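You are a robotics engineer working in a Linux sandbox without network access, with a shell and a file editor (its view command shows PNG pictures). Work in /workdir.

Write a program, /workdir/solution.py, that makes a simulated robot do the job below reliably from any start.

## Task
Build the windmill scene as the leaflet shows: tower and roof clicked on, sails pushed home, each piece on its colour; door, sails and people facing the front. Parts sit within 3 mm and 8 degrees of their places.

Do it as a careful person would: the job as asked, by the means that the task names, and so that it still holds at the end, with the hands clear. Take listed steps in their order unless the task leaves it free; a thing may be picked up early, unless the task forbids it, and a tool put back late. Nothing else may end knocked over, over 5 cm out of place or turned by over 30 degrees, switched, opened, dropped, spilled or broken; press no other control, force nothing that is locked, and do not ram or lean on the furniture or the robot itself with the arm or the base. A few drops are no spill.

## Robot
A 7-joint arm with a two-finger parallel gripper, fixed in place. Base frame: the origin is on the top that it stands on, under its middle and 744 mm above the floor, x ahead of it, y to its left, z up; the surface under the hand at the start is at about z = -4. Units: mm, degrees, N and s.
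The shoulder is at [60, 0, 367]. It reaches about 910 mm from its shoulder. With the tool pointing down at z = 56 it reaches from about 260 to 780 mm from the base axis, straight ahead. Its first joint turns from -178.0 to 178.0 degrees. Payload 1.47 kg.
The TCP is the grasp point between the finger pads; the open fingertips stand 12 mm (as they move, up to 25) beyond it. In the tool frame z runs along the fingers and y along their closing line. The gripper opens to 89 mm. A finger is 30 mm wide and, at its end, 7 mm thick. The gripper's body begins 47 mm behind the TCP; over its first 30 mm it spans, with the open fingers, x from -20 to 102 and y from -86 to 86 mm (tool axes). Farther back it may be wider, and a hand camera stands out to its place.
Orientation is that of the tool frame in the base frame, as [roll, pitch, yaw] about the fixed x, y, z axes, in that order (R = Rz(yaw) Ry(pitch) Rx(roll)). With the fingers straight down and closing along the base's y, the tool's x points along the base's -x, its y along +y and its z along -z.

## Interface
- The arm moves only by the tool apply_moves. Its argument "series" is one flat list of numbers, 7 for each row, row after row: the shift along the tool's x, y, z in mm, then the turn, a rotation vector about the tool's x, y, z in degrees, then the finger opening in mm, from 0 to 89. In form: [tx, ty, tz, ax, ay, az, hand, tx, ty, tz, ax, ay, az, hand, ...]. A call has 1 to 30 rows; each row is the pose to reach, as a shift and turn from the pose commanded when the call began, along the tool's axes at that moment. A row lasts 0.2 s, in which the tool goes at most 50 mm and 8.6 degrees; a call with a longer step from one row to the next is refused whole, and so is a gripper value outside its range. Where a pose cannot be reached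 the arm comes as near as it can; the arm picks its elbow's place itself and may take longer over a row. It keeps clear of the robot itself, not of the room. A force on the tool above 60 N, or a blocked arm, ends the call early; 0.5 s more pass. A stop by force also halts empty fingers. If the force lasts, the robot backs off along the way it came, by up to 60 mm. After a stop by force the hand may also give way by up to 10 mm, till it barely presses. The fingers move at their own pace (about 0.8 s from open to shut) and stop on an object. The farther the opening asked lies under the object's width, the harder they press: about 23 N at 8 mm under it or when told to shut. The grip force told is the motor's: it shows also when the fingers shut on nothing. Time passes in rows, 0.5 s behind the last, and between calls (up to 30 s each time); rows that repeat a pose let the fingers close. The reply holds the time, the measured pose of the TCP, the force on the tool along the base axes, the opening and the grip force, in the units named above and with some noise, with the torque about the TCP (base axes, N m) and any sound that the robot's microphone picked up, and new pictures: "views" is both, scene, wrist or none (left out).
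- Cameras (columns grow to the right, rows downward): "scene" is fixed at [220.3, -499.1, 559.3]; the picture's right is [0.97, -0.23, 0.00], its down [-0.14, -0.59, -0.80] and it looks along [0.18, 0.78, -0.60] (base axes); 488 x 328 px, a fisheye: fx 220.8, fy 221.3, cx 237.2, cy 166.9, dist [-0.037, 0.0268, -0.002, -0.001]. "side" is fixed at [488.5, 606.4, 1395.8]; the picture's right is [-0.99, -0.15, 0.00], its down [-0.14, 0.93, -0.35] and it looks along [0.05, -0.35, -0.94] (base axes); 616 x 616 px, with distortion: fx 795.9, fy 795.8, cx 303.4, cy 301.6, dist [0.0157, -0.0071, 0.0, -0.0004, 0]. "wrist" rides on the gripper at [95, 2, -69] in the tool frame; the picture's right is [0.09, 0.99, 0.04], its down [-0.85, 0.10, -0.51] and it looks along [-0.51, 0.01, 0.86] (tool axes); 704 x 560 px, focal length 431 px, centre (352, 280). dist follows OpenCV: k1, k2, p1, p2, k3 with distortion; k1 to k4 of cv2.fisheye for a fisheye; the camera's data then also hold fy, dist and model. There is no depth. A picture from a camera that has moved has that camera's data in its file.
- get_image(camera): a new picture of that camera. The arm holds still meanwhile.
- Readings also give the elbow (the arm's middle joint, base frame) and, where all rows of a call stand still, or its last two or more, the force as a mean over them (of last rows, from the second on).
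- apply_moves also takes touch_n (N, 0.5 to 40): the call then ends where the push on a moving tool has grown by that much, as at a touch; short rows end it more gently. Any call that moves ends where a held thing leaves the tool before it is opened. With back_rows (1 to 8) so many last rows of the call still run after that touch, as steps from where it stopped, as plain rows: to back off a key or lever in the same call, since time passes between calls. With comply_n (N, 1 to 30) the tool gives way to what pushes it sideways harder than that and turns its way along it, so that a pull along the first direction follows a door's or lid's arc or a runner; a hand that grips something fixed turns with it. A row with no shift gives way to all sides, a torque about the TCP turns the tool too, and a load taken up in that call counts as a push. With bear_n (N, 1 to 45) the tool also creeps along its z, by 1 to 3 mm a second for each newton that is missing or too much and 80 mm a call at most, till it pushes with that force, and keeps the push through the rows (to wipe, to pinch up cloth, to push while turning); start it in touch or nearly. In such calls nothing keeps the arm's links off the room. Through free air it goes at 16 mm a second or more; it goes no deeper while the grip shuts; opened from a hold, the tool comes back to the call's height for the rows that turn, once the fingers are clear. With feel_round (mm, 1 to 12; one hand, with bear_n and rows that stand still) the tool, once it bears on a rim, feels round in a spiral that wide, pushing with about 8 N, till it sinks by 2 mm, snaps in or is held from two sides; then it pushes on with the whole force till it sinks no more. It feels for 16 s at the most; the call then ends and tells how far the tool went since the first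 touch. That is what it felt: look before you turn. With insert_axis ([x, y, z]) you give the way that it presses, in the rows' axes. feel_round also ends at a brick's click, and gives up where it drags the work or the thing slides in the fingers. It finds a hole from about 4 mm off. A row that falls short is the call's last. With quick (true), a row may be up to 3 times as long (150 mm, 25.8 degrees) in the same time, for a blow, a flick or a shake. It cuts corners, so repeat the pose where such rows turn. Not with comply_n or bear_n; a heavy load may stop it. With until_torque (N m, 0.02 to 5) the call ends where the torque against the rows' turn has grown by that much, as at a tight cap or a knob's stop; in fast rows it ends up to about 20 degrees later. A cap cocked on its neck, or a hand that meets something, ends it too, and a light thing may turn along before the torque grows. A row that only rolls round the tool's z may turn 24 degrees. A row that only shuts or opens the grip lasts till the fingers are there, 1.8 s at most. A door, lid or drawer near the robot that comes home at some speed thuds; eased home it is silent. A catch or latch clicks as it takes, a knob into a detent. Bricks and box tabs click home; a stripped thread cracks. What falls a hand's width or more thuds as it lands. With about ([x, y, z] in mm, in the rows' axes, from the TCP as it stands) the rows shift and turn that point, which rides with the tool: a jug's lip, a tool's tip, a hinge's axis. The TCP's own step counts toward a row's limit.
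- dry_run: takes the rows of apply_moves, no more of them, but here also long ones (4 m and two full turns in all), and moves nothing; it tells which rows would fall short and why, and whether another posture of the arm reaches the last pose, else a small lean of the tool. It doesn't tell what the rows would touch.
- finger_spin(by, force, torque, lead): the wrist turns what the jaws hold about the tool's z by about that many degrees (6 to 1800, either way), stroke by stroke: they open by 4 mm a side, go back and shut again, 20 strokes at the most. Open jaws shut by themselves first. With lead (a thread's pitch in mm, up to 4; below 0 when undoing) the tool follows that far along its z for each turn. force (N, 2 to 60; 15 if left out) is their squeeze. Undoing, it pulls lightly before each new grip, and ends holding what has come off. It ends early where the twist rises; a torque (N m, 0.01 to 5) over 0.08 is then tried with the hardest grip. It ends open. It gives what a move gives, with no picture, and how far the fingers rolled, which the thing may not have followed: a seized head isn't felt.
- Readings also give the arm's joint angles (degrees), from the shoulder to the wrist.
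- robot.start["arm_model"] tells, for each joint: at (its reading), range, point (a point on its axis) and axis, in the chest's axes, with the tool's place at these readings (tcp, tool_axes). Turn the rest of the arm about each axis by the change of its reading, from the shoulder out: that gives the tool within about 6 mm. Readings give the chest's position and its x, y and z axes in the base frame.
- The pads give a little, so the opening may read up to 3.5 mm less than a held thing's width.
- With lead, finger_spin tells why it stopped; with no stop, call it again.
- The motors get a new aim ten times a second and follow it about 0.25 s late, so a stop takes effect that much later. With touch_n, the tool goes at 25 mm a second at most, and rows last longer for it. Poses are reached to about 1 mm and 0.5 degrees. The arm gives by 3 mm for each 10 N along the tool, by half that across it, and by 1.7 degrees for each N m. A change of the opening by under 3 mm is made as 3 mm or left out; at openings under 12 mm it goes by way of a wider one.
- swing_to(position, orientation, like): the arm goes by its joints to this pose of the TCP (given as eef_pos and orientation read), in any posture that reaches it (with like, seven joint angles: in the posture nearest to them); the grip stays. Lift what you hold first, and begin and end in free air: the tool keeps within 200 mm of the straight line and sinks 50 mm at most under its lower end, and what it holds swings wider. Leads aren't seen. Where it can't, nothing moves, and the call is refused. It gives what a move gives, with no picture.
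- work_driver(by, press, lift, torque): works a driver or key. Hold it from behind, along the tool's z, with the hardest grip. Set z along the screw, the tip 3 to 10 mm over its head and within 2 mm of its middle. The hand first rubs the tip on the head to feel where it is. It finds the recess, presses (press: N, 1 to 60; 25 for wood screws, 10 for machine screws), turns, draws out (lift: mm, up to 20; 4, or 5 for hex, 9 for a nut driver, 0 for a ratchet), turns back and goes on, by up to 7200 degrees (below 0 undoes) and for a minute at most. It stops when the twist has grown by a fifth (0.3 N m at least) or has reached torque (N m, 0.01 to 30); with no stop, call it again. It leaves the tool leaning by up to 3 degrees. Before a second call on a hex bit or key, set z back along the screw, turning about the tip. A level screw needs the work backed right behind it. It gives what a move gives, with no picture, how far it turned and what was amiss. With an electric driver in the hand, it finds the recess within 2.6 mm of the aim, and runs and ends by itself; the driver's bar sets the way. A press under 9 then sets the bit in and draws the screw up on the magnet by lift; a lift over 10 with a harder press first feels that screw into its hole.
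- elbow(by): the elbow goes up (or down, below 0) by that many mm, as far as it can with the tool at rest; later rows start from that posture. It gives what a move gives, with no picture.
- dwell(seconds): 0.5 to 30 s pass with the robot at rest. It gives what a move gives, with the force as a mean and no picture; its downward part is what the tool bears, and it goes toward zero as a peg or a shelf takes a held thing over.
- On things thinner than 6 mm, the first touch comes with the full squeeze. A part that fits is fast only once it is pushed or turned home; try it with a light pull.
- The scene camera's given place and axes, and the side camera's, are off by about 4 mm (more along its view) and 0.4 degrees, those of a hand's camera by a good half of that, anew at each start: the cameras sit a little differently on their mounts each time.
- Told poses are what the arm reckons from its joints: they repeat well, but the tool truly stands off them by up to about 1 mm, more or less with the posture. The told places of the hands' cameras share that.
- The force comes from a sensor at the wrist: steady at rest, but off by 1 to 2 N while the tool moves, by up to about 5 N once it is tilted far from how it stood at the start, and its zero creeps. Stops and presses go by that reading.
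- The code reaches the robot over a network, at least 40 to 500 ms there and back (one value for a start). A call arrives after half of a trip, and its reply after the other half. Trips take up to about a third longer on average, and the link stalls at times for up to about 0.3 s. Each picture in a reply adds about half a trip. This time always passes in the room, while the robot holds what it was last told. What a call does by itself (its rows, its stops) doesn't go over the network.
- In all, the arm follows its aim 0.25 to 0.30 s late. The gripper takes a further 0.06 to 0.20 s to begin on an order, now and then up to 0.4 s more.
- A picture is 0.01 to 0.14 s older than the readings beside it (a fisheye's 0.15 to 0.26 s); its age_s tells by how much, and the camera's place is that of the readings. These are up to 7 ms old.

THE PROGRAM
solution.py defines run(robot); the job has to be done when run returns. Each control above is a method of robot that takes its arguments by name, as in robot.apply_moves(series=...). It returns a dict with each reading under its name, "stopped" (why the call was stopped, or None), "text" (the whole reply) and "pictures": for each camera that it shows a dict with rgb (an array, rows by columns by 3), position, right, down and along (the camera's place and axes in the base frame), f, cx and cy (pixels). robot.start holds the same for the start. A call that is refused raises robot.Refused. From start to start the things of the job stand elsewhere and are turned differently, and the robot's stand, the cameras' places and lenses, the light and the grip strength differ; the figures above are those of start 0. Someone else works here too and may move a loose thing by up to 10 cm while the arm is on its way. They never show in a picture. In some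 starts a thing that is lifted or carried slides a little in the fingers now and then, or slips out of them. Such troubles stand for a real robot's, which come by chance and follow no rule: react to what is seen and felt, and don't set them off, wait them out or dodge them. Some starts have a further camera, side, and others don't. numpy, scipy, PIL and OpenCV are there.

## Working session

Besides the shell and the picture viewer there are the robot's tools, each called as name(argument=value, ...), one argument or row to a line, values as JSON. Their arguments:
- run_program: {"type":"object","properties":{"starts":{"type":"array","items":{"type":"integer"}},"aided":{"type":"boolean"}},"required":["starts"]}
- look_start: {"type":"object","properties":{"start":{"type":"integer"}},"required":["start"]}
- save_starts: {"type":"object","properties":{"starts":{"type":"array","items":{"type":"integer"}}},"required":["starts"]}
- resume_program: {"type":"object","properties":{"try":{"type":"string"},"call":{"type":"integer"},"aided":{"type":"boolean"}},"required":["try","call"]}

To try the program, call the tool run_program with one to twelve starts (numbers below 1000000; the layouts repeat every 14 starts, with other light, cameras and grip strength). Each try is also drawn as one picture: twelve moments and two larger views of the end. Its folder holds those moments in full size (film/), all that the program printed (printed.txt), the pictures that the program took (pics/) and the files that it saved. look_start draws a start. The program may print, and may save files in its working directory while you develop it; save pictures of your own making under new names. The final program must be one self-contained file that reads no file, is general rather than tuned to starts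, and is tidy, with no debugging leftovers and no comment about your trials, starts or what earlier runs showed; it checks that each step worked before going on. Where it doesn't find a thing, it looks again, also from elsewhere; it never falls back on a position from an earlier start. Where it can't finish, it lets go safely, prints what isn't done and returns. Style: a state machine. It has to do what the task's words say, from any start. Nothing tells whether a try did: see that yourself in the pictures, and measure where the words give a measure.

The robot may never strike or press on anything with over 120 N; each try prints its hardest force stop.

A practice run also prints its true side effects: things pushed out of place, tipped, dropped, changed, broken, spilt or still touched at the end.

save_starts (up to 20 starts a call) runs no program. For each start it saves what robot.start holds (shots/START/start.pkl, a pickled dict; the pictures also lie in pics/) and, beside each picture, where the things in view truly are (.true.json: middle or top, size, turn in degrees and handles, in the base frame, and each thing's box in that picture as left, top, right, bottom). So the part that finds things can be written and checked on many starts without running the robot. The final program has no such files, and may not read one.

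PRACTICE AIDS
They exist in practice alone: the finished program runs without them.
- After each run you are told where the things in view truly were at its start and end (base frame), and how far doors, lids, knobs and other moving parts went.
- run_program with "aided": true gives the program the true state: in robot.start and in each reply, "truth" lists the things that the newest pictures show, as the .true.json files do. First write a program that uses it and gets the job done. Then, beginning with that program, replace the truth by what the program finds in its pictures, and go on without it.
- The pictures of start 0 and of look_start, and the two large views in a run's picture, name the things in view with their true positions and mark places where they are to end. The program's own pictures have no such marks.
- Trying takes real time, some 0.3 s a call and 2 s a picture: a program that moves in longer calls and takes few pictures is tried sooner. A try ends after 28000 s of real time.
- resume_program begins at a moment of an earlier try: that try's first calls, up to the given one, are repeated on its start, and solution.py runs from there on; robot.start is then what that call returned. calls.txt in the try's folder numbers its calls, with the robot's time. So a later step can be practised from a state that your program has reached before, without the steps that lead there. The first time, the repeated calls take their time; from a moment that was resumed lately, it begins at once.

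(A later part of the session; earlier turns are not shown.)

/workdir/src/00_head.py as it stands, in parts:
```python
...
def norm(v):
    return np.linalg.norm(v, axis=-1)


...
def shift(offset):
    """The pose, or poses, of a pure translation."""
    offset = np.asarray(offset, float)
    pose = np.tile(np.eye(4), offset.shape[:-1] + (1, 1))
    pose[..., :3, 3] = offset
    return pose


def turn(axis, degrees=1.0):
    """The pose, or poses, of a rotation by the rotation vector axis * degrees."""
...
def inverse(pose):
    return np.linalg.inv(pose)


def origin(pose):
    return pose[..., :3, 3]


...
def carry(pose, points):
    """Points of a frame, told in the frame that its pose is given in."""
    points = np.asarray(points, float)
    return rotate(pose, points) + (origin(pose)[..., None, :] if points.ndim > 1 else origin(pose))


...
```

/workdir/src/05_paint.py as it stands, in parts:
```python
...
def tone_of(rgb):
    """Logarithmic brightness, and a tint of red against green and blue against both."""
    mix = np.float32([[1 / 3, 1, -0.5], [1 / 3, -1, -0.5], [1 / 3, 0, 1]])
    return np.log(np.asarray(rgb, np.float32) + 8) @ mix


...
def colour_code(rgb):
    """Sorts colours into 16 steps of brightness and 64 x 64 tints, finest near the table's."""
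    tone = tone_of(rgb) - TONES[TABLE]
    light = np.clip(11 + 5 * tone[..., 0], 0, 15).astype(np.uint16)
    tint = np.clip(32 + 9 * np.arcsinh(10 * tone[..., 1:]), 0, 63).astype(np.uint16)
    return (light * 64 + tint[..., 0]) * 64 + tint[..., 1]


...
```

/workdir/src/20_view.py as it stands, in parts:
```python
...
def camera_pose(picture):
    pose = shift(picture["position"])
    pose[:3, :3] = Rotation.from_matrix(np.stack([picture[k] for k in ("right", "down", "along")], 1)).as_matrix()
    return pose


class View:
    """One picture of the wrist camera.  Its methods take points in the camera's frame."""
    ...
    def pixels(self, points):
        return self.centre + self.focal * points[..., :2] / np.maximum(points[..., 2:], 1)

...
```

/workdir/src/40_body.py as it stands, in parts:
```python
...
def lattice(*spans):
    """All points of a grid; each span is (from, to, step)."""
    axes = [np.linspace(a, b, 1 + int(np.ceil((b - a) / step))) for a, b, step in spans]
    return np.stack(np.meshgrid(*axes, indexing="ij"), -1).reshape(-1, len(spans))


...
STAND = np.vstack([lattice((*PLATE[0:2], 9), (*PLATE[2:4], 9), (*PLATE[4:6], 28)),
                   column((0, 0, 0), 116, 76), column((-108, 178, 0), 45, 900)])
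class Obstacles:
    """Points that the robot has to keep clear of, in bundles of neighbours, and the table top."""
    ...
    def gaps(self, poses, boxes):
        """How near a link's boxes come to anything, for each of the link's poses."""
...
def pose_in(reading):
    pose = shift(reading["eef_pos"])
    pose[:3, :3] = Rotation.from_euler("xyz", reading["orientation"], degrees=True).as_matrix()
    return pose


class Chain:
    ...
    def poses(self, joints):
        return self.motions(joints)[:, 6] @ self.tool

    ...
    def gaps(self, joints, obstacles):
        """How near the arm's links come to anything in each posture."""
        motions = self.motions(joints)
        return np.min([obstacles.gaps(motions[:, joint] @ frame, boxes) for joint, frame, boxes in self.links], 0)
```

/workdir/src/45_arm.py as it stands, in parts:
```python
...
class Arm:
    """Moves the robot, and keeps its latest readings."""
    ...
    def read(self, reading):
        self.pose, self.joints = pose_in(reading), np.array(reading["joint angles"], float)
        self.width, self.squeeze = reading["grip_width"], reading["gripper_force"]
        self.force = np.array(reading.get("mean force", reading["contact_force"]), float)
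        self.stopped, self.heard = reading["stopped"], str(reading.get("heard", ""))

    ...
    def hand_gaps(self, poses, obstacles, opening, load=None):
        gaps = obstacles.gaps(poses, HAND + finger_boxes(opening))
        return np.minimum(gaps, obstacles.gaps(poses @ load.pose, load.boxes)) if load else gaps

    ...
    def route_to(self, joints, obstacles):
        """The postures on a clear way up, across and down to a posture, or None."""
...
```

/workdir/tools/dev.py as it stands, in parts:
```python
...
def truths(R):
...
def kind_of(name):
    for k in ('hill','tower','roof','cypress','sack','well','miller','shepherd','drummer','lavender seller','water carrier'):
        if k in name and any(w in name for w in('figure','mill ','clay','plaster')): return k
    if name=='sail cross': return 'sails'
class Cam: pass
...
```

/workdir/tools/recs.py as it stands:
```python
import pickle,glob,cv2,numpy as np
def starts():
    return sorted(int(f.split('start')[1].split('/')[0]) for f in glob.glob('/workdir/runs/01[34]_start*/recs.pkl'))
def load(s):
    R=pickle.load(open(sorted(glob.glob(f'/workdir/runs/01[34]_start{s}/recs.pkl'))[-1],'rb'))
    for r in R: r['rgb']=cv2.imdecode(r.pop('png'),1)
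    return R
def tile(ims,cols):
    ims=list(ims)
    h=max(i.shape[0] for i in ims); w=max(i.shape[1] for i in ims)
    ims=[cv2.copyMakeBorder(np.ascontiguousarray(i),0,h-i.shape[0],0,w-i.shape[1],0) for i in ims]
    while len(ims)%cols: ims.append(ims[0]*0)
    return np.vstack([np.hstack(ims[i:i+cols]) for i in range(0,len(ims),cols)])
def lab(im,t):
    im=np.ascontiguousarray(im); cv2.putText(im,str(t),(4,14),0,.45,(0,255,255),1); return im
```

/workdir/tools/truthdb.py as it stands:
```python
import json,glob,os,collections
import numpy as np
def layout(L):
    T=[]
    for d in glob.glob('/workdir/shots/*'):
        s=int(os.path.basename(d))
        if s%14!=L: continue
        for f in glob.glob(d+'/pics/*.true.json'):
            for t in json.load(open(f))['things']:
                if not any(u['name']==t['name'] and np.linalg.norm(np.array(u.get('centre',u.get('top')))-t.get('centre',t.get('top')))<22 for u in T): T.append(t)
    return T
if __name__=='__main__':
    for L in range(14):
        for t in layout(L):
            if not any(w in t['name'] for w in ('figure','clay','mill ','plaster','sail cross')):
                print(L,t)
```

View /workdir/tmp/a.png

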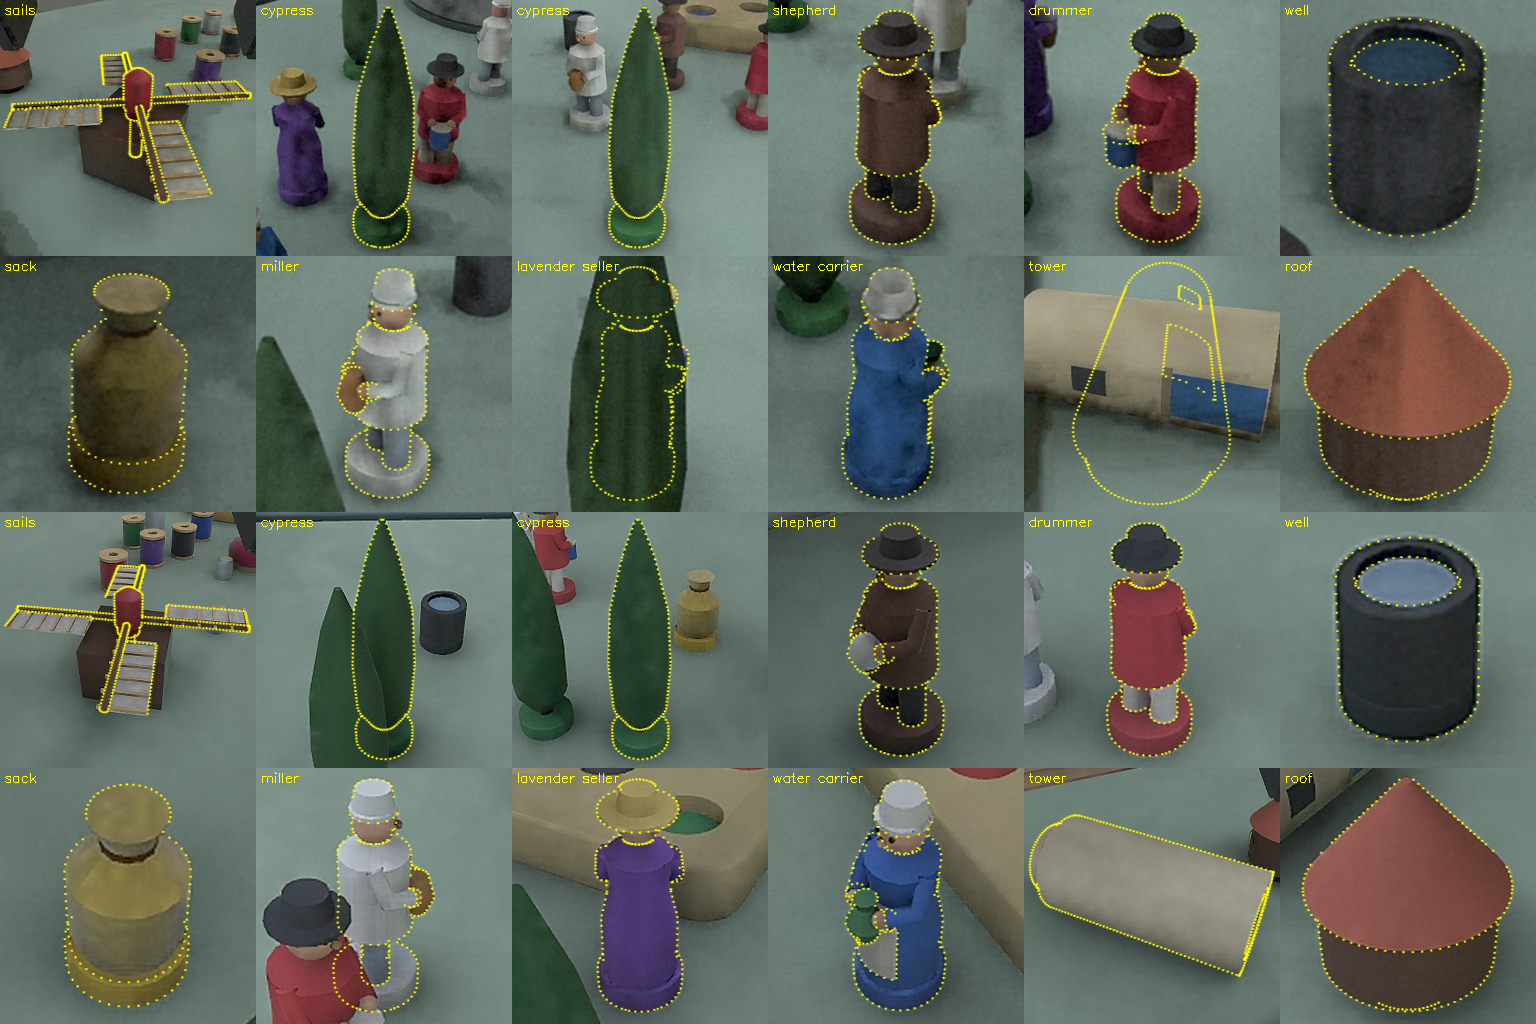

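```bash
cd /workdir; cat > tools/baremap.py <<'EOF'
from dev import *
F=pickle.load(open('/workdir/tmp/truefit.pkl','rb')); ims=[]
for s in starts()[4:]:
    R=load(s); cam=Cam(); cam.__dict__.update(F[s]); V=[View(cam,r,r['w']) for r in R[:14]]; z=F[s]['objs'][0][1][2,3]
    g=lattice((-400,1000,5),(-800,1000,5),(z,z,1)); bare=np.zeros(len(g)); seen=np.zeros(len(g))
    for v in V:
        code=colour_code(cv2.GaussianBlur(np.float32(v.rgb),(0,0),.8)*np.float32(cam.gain)); px=v.pixels(carry(inverse(v.pose),g)); c=v.at(v.clear,px)
        bare+=c*(LIKENESS[TABLE,v.at(code,px)]>.5); seen+=c
    im=np.zeros((len(g),3),np.uint8); im[seen>0]=(70,70,70); im[bare>0]=(120,200,120); im[bare>1]=(200,255,200); im=im.reshape(281,361,3)
    for t in truths(R):
        b=cv2.boxPoints((t['centre'][:2],t['size'][:2],t['yaw'])); cv2.polylines(im,[np.int32((b[:,::-1]+[800,400])/5)],True,(0,0,255) if kind_of(t['name']) is None else (255,0,0))
        if 'leaflet' in t['name']: print(s,t['centre'],t['size'],t['yaw'])
    ims.append(lab(im[::-1,::-1],s))
cv2.imwrite('/workdir/tmp/a.png',tile(ims,4))
EOF
cd tools; python baremap.py
```

```text
18 [635.0, -142.0, 120.0] [410.0, 188.0, 259.0] -129.0
19 [676.0, -93.0, 130.0] [427.0, 196.0, 269.0] -136.0
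19 [14.0, -772.0, 130.0] [427.0, 196.0, 269.0] -134.0
19 [713.0, -42.0, 130.0] [427.0, 196.0, 269.0] -135.0
20 [613.0, 328.0, 127.0] [413.0, 189.0, 261.0] -94.0
21 [584.0, 317.0, 135.0] [451.0, 207.0, 285.0] -94.0
21 [485.0, -683.0, 135.0] [451.0, 207.0, 285.0] -95.0
22 [607.0, 255.0, 124.0] [410.0, 188.0, 259.0] -93.0
23 [714.0, 3.0, 115.0] [391.0, 180.0, 247.0] -130.0
24 [674.0, -26.0, 122.0] [408.0, 187.0, 258.0] -133.0
24 [14.0, -751.0, 122.0] [408.0, 187.0, 258.0] -133.0
25 [559.0, 391.0, 133.0] [422.0, 193.0, 266.0] -87.0
26 [619.0, 391.0, 132.0] [443.0, 203.0, 280.0] -95.0
26 [520.0, -635.0, 132.0] [443.0, 203.0, 280.0] -95.0
27 [568.0, 336.0, 130.0] [433.0, 198.0, 273.0] -88.0
30 [328.0, -562.0, 132.0] [439.0, 201.0, 277.0] -178.0
31 [724.0, -136.0, 129.0] [436.0, 200.0, 276.0] -139.0
31 [-44.0, -762.0, 129.0] [436.0, 200.0, 276.0] -140.0
```

View /workdir/tmp/a.png

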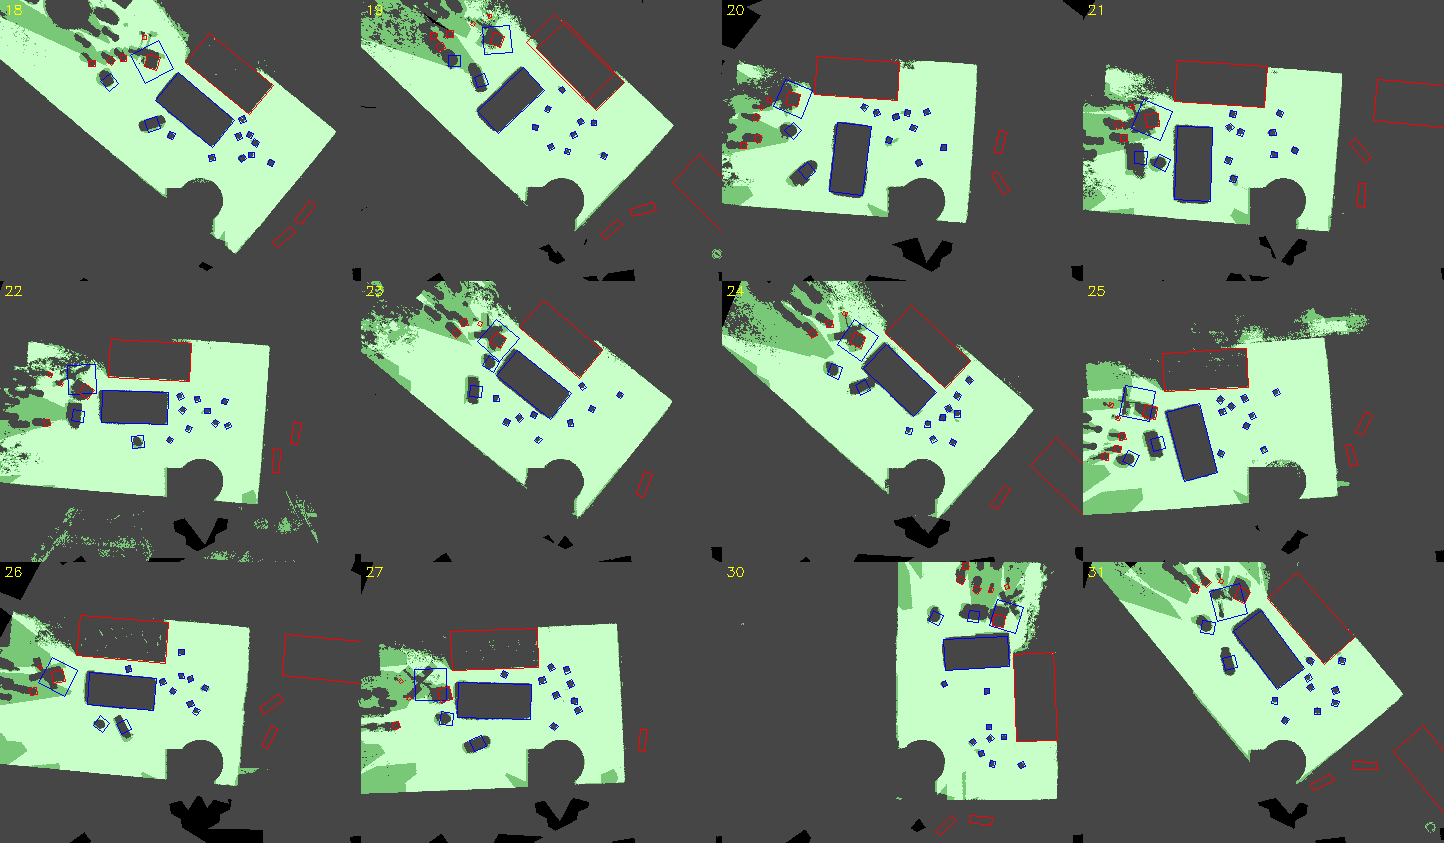

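```bash
cd /workdir; cat > tools/moved.py <<'EOF'
from dev import *
for s in starts():
    R=pickle.load(open(sorted(glob.glob(f'/workdir/runs/01[34]_start{s}/recs.pkl'))[-1],'rb')); last={}
    for i,r in enumerate(R):
        for t in r['truth'] or []:
            if 'centre' not in t: continue
            L=last.setdefault(t['name'],[]); d=[norm(np.subtract(u['centre'],t['centre'])) for j,u in L]
            if d and min(d)<(110 if 'cypress' not in t['name'] and 'reel' not in t['name'] and 'thimble' not in t['name'] else 20):
                k=np.argmin(d); j,u=L[k]
                if d[k]>3: print(s,t['name'],j,'->',i,r['tag'],u['centre'],u['yaw'],u['tilt'],t['centre'],t['yaw'],t['tilt'])
                L[k]=(i,t)
            else: L.append((i,t))
    if len(last['clay cypress'])>2: print(s,last['clay cypress'])
EOF
cd tools; python moved.py; ls ../runs/014_start19; tail -5 ../runs/014_start19/printed.txt | cut -c1-600
```

```text
19 leaflet 10 -> 14 hill [676.0, -93.0, 130.0] -136.0 0 [713.0, -42.0, 130.0] -135.0 0
21 leaflet 9 -> 14 hill [584.0, 312.0, 135.0] -94.0 0 [584.0, 317.0, 135.0] -94.0 0
calls.txt
film
film.png
log.txt
pics
printed.txt
recs.pkl
solution.py
```

```bash
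cd /workdir; sed -n 1,60p runs/014_start19/calls.txt | cut -c1-200 | sed -n 18,42p; grep -il "stop" runs/014_start*/calls.txt runs/014_start*/log.txt; head -c 1500 runs/014_start19/log.txt | tail -c 700; python - <<'EOF'
import sys; sys.path.insert(0,'/workdir/tools')
from recs import *
R=load(19)
for i,r in enumerate(R):
    print(i,[t['centre'] for t in r['truth'] if t['name']=='leaflet' and 'centre' in t],end='; ')
ims=[lab(cv2.resize(R[i]['rgb'][::-1,::-1,::-1],None,fx=.55,fy=.55,interpolation=cv2.INTER_AREA),i) for i in (2,3,8,9,10,11,14,15)]
cv2.imwrite('/workdir/tmp/a.png',tile(ims,4))
EOF
```

```text
18 25.9 s get_image
19 28.7 s swing_to
20 28.9 s get_image
21 31.0 s swing_to
22 31.2 s get_image
23 33.1 s swing_to
24 33.3 s get_image
25 36.2 s swing_to
26 36.4 s get_image
27 38.2 s swing_to
28 38.4 s get_image
29 40.5 s swing_to
30 40.7 s get_image
31 43.5 s swing_to
32 46.2 s swing_to
33 48.0 s swing_to
34 48.2 s get_image
35 52.7 s swing_to
36 53.0 s get_image
37 55.2 s swing_to
38 56.4 s swing_to
39 56.7 s get_image
40 58.0 s swing_to
41 59.8 s swing_to
42 61.6 s swing_to
 ] [0.2] [ 7.1 -0.1 -7.1  0.2 -0.2 -0.2 -0.1]
survey 35 True [ 35.   -1.6   0.  110.   -0.   71.6 150. ] [0.2] [ 19.9   0.1 -19.7  -0.2  -0.4   0.    0.1]
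survey 5 True [  5.   -1.6   0.  110.   -0.   71.6 150. ] [0.2] [ 4.  -0.1 -3.9  0.1 -0.2 -0.1  0.1]
survey -25 True [-25.   -1.6   0.  110.   -0.   71.6 150. ] [0.2] [ 18.7  -0.  -18.5  -0.1  -0.5   0.    0.4]
survey -55 True [-55.   -1.6   0.  110.   -0.   71.6 150. ] [0.2] [ 7.2  0.1 -7.1 -0.2 -0.1  0.1 -0.1]
survey -85 True [-85.   -1.5   0.  110.   -0.   71.6 150. ] [0.2] [ 23.6  -0.1 -23.4  -0.2  -0.6   0.3   0.4]
survey -115 True [-115.    -1.5    0.   109.9   -0.    71.6  150. ] [0.2] [ 10.7  -0.2 -10.5   0.1  -0.3   0.1   0. ]
hil0 []; 1 []; 2 [[676.0, -93.0, 130.0]]; 3 [[676.0, -93.0, 130.0]]; 4 []; 5 []; 6 []; 7 []; 8 []; 9 [[676.0, -93.0, 130.0]]; 10 [[676.0, -93.0, 130.0]]; 11 []; 12 [[14.0, -772.0, 130.0]]; 13 []; 14 [[713.0, -42.0, 130.0]]; 15 []; 16 [[713.0, -42.0, 130.0]]; 17 [[713.0, -42.0, 130.0]]; 18 [[713.0, -42.0, 130.0]]; 19 []; 20 []; 21 [[713.0, -42.0, 130.0]]; 22 [[713.0, -42.0, 130.0]]; 23 [[713.0, -42.0, 130.0]]; 24 [[713.0, -42.0, 130.0]]; 25 [[713.0, -42.0, 130.0]]; 26 [[713.0, -42.0, 130.0]]; 27 []; 28 []; 29 [[713.0, -42.0, 130.0]]; 30 [[713.0, -42.0, 130.0]]; 31 [[713.0, -42.0, 130.0]]; 32 [[713.0, -42.0, 130.0]]; 33 [[713.0, -42.0, 130.0]]; 34 [[713.0, -42.0, 130.0]]; 35 [[713.0, -42.0, 130.0]]; 36 [[713.0, -42.0, 130.0]]; 37 [[713.0, -42.0, 130.0]]; 38 [[713.0, -42.0, 130.0]]; 39 []; 40 []; 41 []; 42 []; 
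```

View /workdir/tmp/a.png

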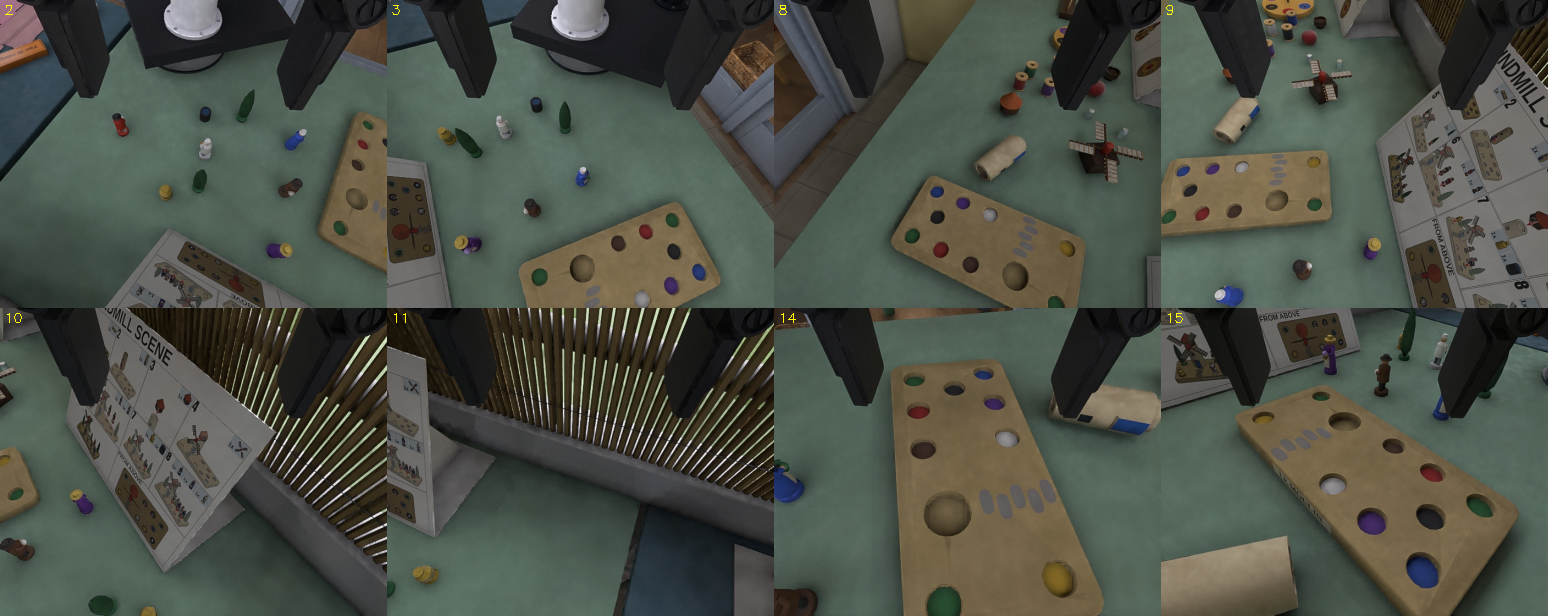

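```bash
cd /workdir; grep -m1 "^hill" runs/014_start19/log.txt; grep -m1 "^hill" runs/014_start21/log.txt; ls runs/014_start19/film; cat runs/014_start19/printed.txt | head; cat > tools/t1.py <<'EOF'
from dev import *
import re
for s,leaf in ((19,([676,-93,130],[427,196,269],-136)),(21,([584,312,135],[451,207,285],-94))):
    st=pickle.load(open(f'/workdir/shots/{s}/start.pkl','rb'))
    class Rb: start=st
    arm=Arm(Rb); L=open(f'/workdir/runs/014_start{s}/log.txt').read().split('\n')
    arr=lambda l:[np.array(x.split(),float) for x in re.findall(r'\[([^\]]*)\]',l)]
    a=arr([l for l in L if l.startswith('survey')][-1]); arm.joints=a[0]+a[2]; q=arr([l for l in L if l.startswith('hill')][0])[0]
    c,sz,yaw=leaf; u,v=lattice((-sz[0]/2,sz[0]/2,12),(-.5,.5,.03)).T; pts=carry(shift(c)@turn(Z,yaw),np.c_[u,v*sz[1],v*sz[2]]); O=Obstacles([STAND,pts],0)
    r=arm.route_to(q,O); r=[arm.joints]+r
    for a,b in zip(r,r[1:]):
        J=np.linspace(a,b,10); P=arm.chain.poses(J)
        if abs(a-b).max()>1: print(a,b,'\n',np.c_[origin(P),arm.hand_gaps(P,O,89),arm.chain.gaps(J,O)].round())
EOF
cd tools; python t1.py
```

```text
hill 120.0 60.0 260.0 0.0 [ 25.5  21.4  -0.4 120.2  -1.4  38.2  86.1] [-0.2 -0.1  0.3  0.1 -0.4  0.3  0.6] [-1.6  0.7  0. ] 31
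hill 150.0 60.0 260.0 0.0 [ 70.1  16.   -0.3 127.2  -1.5  37.  100.9] [ 0.4 -0.  -0.4  0.1  0.1  0.1 -0.1] [-1.1 -0.4 -0.3] 31
00_0s.png
01_16s.png
02_29s.png
03_53s.png
04_64s.png
05_83s.png
06_96s.png
07_114s.png
08_130s.png
09_155s.png
10_173s.png
11_200s.png
[-104.3   -1.7  -10.5  110.    -0.3   71.7  150. ] [ 25.5  21.4  -0.4 120.2  -1.4  38.2  86.1] 
 [[-138. -425.  381.   30.   30.]
 [ -19. -473.  356.   30.   30.]
 [ 112. -485.  331.   30.   30.]
 [ 242. -461.  306.   30.   30.]
 [ 362. -400.  281.   30.   30.]
 [ 461. -307.  255.   30.   30.]
 [ 531. -190.  230.   30.   30.]
 [ 566.  -56.  204.   30.   30.]
 [ 562.   81.  179.   30.   30.]
 [ 519.  213.  154.   30.   30.]]
[-106.6   -1.5   -8.3  109.9    0.    71.7  150.1] [ 70.1  16.   -0.3 127.2  -1.5  37.  100.9] 
 [[-138. -426.  380.   30.   30.]
 [  23. -475.  355.   30.   30.]
 [ 193. -463.  329.   30.   30.]
 [ 348. -390.  304.   30.   30.]
 [ 468. -266.  279.   30.   30.]
 [ 535. -107.  254.   30.   30.]
 [ 541.   66.  230.   30.   30.]
 [ 485.  229.  206.   30.   30.]
 [ 375.  361.  182.   30.   30.]
 [ 226.  443.  159.   30.   30.]]
```

```bash
cd /workdir; cat > tools/t2.py <<'EOF'
from dev import *
F=pickle.load(open('/workdir/tmp/truefit.pkl','rb')); ims=[]
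for s,idx in ((19,(10,11)),(20,(9,10))):
    R=load(s); cam=Cam(); cam.__dict__.update(F[s]); t=[t for r in R for t in r['truth'] if t['name']=='leaflet' and 'centre' in t and norm(np.array(t['centre'][:2]))<740][0]
    for i in idx:
        v=View(cam,R[i],89); im=np.ascontiguousarray(np.uint8(255*(v.rgb[:,:,::-1]/255)**.6)); sz=np.array(t['size'])/2
        fr=inverse(v.pose)@shift(t['centre'])@turn(Z,t['yaw']); C=np.array(list(product((-1,1),repeat=3)))
        for a in C:
            for b in C:
                if abs(a-b).sum()==2:
                    P=carry(fr,np.linspace(a*sz,b*sz,30)); P=P[P[:,2]>20]
                    cv2.polylines(im,[np.int32(v.pixels(P))],False,(0,255,255))
        ims.append(im[::-1,::-1])
cv2.imwrite('/workdir/tmp/a.png',tile(ims,2))
EOF
cd tools; python t2.py
```

```text
(no output)
```

View /workdir/tmp/a.png

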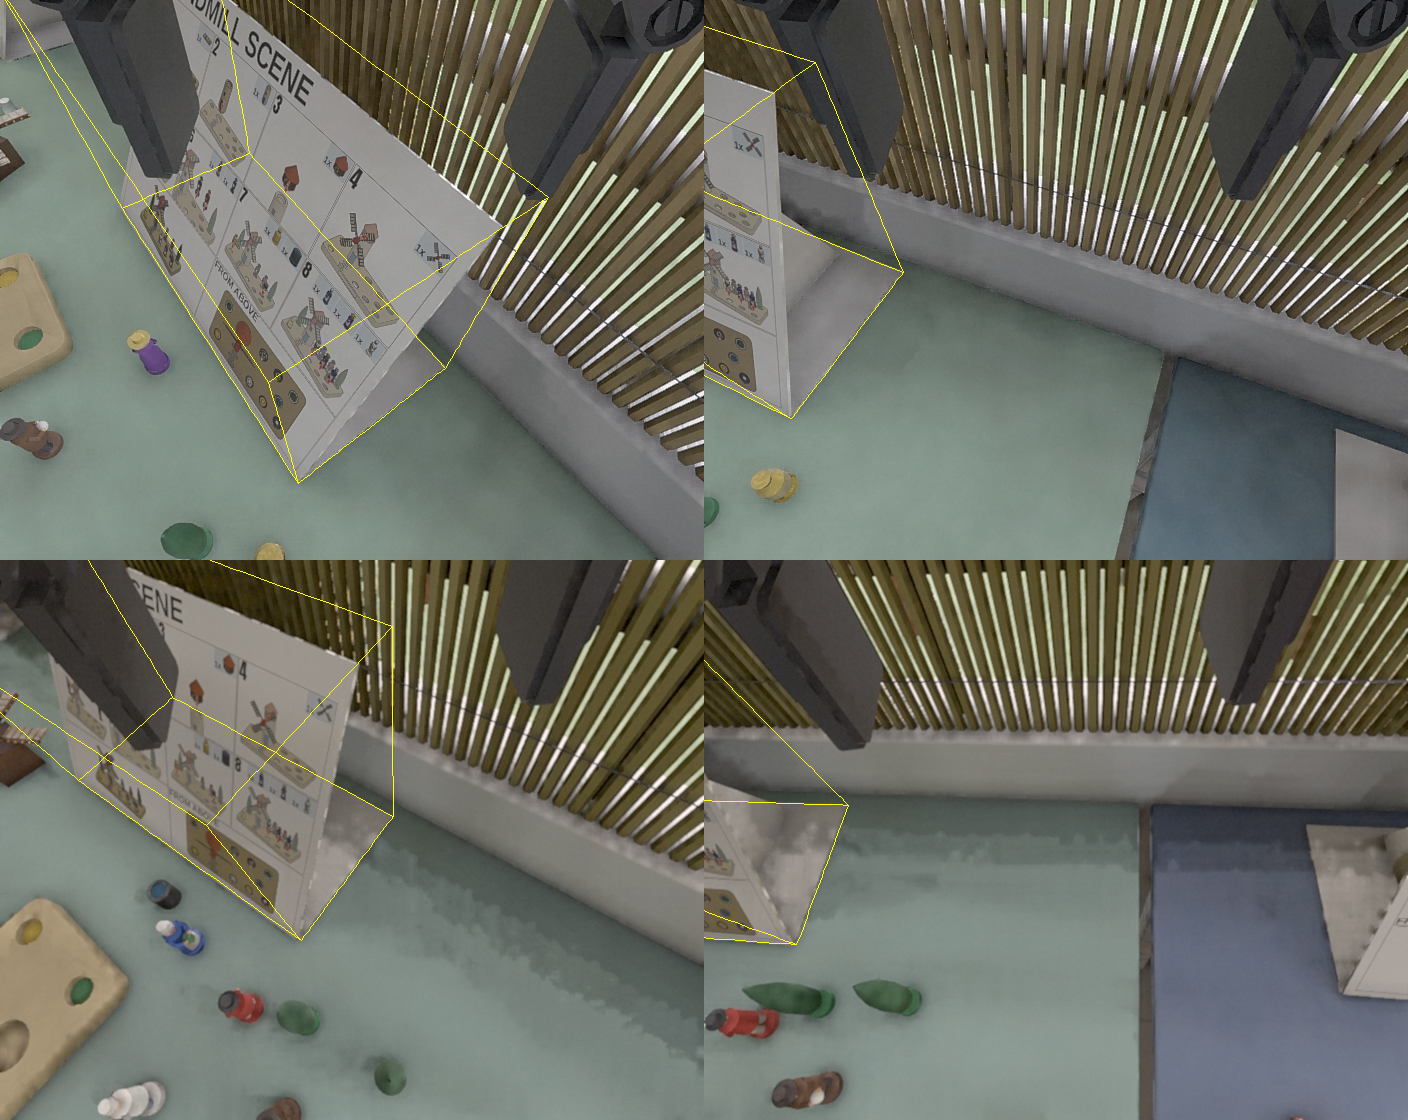

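```bash
cd /workdir
cat > tools/t3.py <<'EOF'
from dev import *
def mode(c,bw=.03):
    c=c[::1+len(c)//800]; t=tone_of(c)[:,1:]; d=norm(t[:,None]-t); return np.mean(c[d[np.exp(-(d/bw)**2).sum(1).argmax()]<1.5*bw],0)
out=[]
for d in sorted(glob.glob('/workdir/shots/*'),key=lambda d:int(d.split('/')[-1])):
    st=pickle.load(open(d+'/start.pkl','rb')); p=st['pictures']['wrist']; cam=Cam(); cam.mount=inverse(pose_in(st))@camera_pose(p); cam.fix=np.eye(4); v=View(cam,p,89)
    im=cv2.GaussianBlur(np.float32(v.rgb),(0,0),2); g=lattice((100,600,8),(-150,450,8),(0,0,1)); px=v.pixels(carry(inverse(v.pose),g)); c=v.at(im,px)[v.at(v.clear,px)>0]; c=c[tone_of(c)[:,1]<0]; c=c[tone_of(c)[:,2]>-.18]; t=mode(c)
    px=v.pixels(carry(inverse(cam.mount),lattice((-8,8,4),(-45,45,90),(-25,0,5)))); f=np.median(v.at(im,px),0)
    lt=lambda c:np.log(c)@np.array([[1,-.5],[-1,-.5],[0,1]]); out.append([int(d.split('/')[-1]),*lt(t),*(lt(t)-lt(f))])
out=np.array(out); print(out[:,1:].mean(0),out[:,1:].std(0)); print(np.sort(out[:,3])); print(np.sort(out[:,4])); print(out[np.argsort(-out[:,3])[:4]])
EOF
cd tools; python t3.py
```

```text
[-0.18  0.05 -0.16  0.09] [0.06 0.07 0.04 0.07]
[-0.27 -0.24 -0.23 -0.22 -0.2  -0.2  -0.2  -0.19 -0.19 -0.18 -0.18 -0.18 -0.18 -0.17 -0.16 -0.16 -0.16 -0.15 -0.15 -0.15 -0.14 -0.14 -0.14 -0.14 -0.14 -0.13 -0.12 -0.12 -0.11 -0.1  -0.09 -0.09 -0.09
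 -0.09]
[-0.07 -0.07 -0.03 -0.01  0.01  0.02  0.04  0.05  0.05  0.06  0.06  0.06  0.06  0.06  0.07  0.08  0.08  0.08  0.09  0.1   0.11  0.12  0.12  0.13  0.13  0.14  0.14  0.14  0.15  0.15  0.16  0.17  0.21
  0.27]
[[1001.     -0.21    0.12   -0.09    0.12]
 [  25.     -0.11   -0.     -0.09    0.06]
 [   1.     -0.12    0.11   -0.09    0.14]
 [  18.     -0.18    0.06   -0.09    0.06]]
```

```bash
cd /workdir; python tools/truthdb.py | python -c "
import sys,collections
D=collections.defaultdict(list)
for l in sys.stdin:
    t=eval(l.split(' ',1)[1]); D[t['name']].append(t.get('size'))
for k,v in D.items(): print(k,len(v),v[0],v[-1])
"; python - <<'EOF'
import sys; sys.path.insert(0,'/workdir/tools')
from truthdb import *
for L in range(14):
    T=layout(L)
    print(L,[(t['name'][:6],[int(x) for x in t['centre']],int(t['yaw']),t['tilt']) for t in T if 'centre' in t and any(w in t['name'] for w in ('sail','hill'))][:3])
EOF
```

```text
leaflet 13 [442.0, 203.0, 279.0] [433.0, 198.0, 273.0]
sail holder 5 [63.0, 63.0, 49.0] [64.0, 64.0, 49.0]
purple cotton reel 1 [31.0, 31.0, 42.0] [31.0, 31.0, 42.0]
red cotton reel 1 [31.0, 31.0, 42.0] [31.0, 31.0, 42.0]
0 [('plaste', [598, 98, 9], -137, 0), ('sail c', [844, 283, 44], 41, 0)]
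1 [('plaste', [381, 226, 6], -23, 0), ('sail c', [855, 177, 28], -26, 0)]
2 [('plaste', [549, -268, 5], 93, 0), ('sail c', [732, -418, 35], -107, 1)]
3 [('plaste', [564, 73, 4], -143, 0), ('sail c', [802, 279, 24], 104, 36), ('sail h', [838, 209, 16], -117, 0)]
4 [('plaste', [454, 29, 3], -130, 0), ('sail c', [694, 244, 38], -152, 0), ('sail h', [694, 244, 15], -106, 0)]
5 [('plaste', [502, 255, 6], 133, 0), ('sail c', [805, 324, 36], -85, 0)]
6 [('plaste', [210, 363, 9], 173, 0), ('sail c', [511, 649, 42], 157, 0)]
7 [('plaste', [187, 452, 6], -2, 0), ('sail c', [404, 659, 40], 68, 0)]
8 [('plaste', [373, 332, 6], -92, 0), ('sail c', [515, 600, 24], -178, 36), ('sail h', [452, 574, 17], -128, 0)]
9 [('plaste', [486, 142, 4], -129, 0), ('sail c', [708, 319, 36], -131, 0)]
10 [('plaste', [507, 115, 5], -134, 0), ('sail c', [707, 325, 38], -35, 0)]
11 [('plaste', [198, 460, 12], 15, 0), ('sail c', [409, 741, 32], -4, 36), ('sail h', [351, 668, 23], -103, 0)]
12 [('plaste', [359, 396, 4], -95, 0), ('sail c', [432, 713, 35], -29, 0)]
13 [('plaste', [310, 337, 6], -91, 0), ('sail c', [392, 656, 32], -179, 0), ('sail h', [342, 586, 18], -76, 0)]
```

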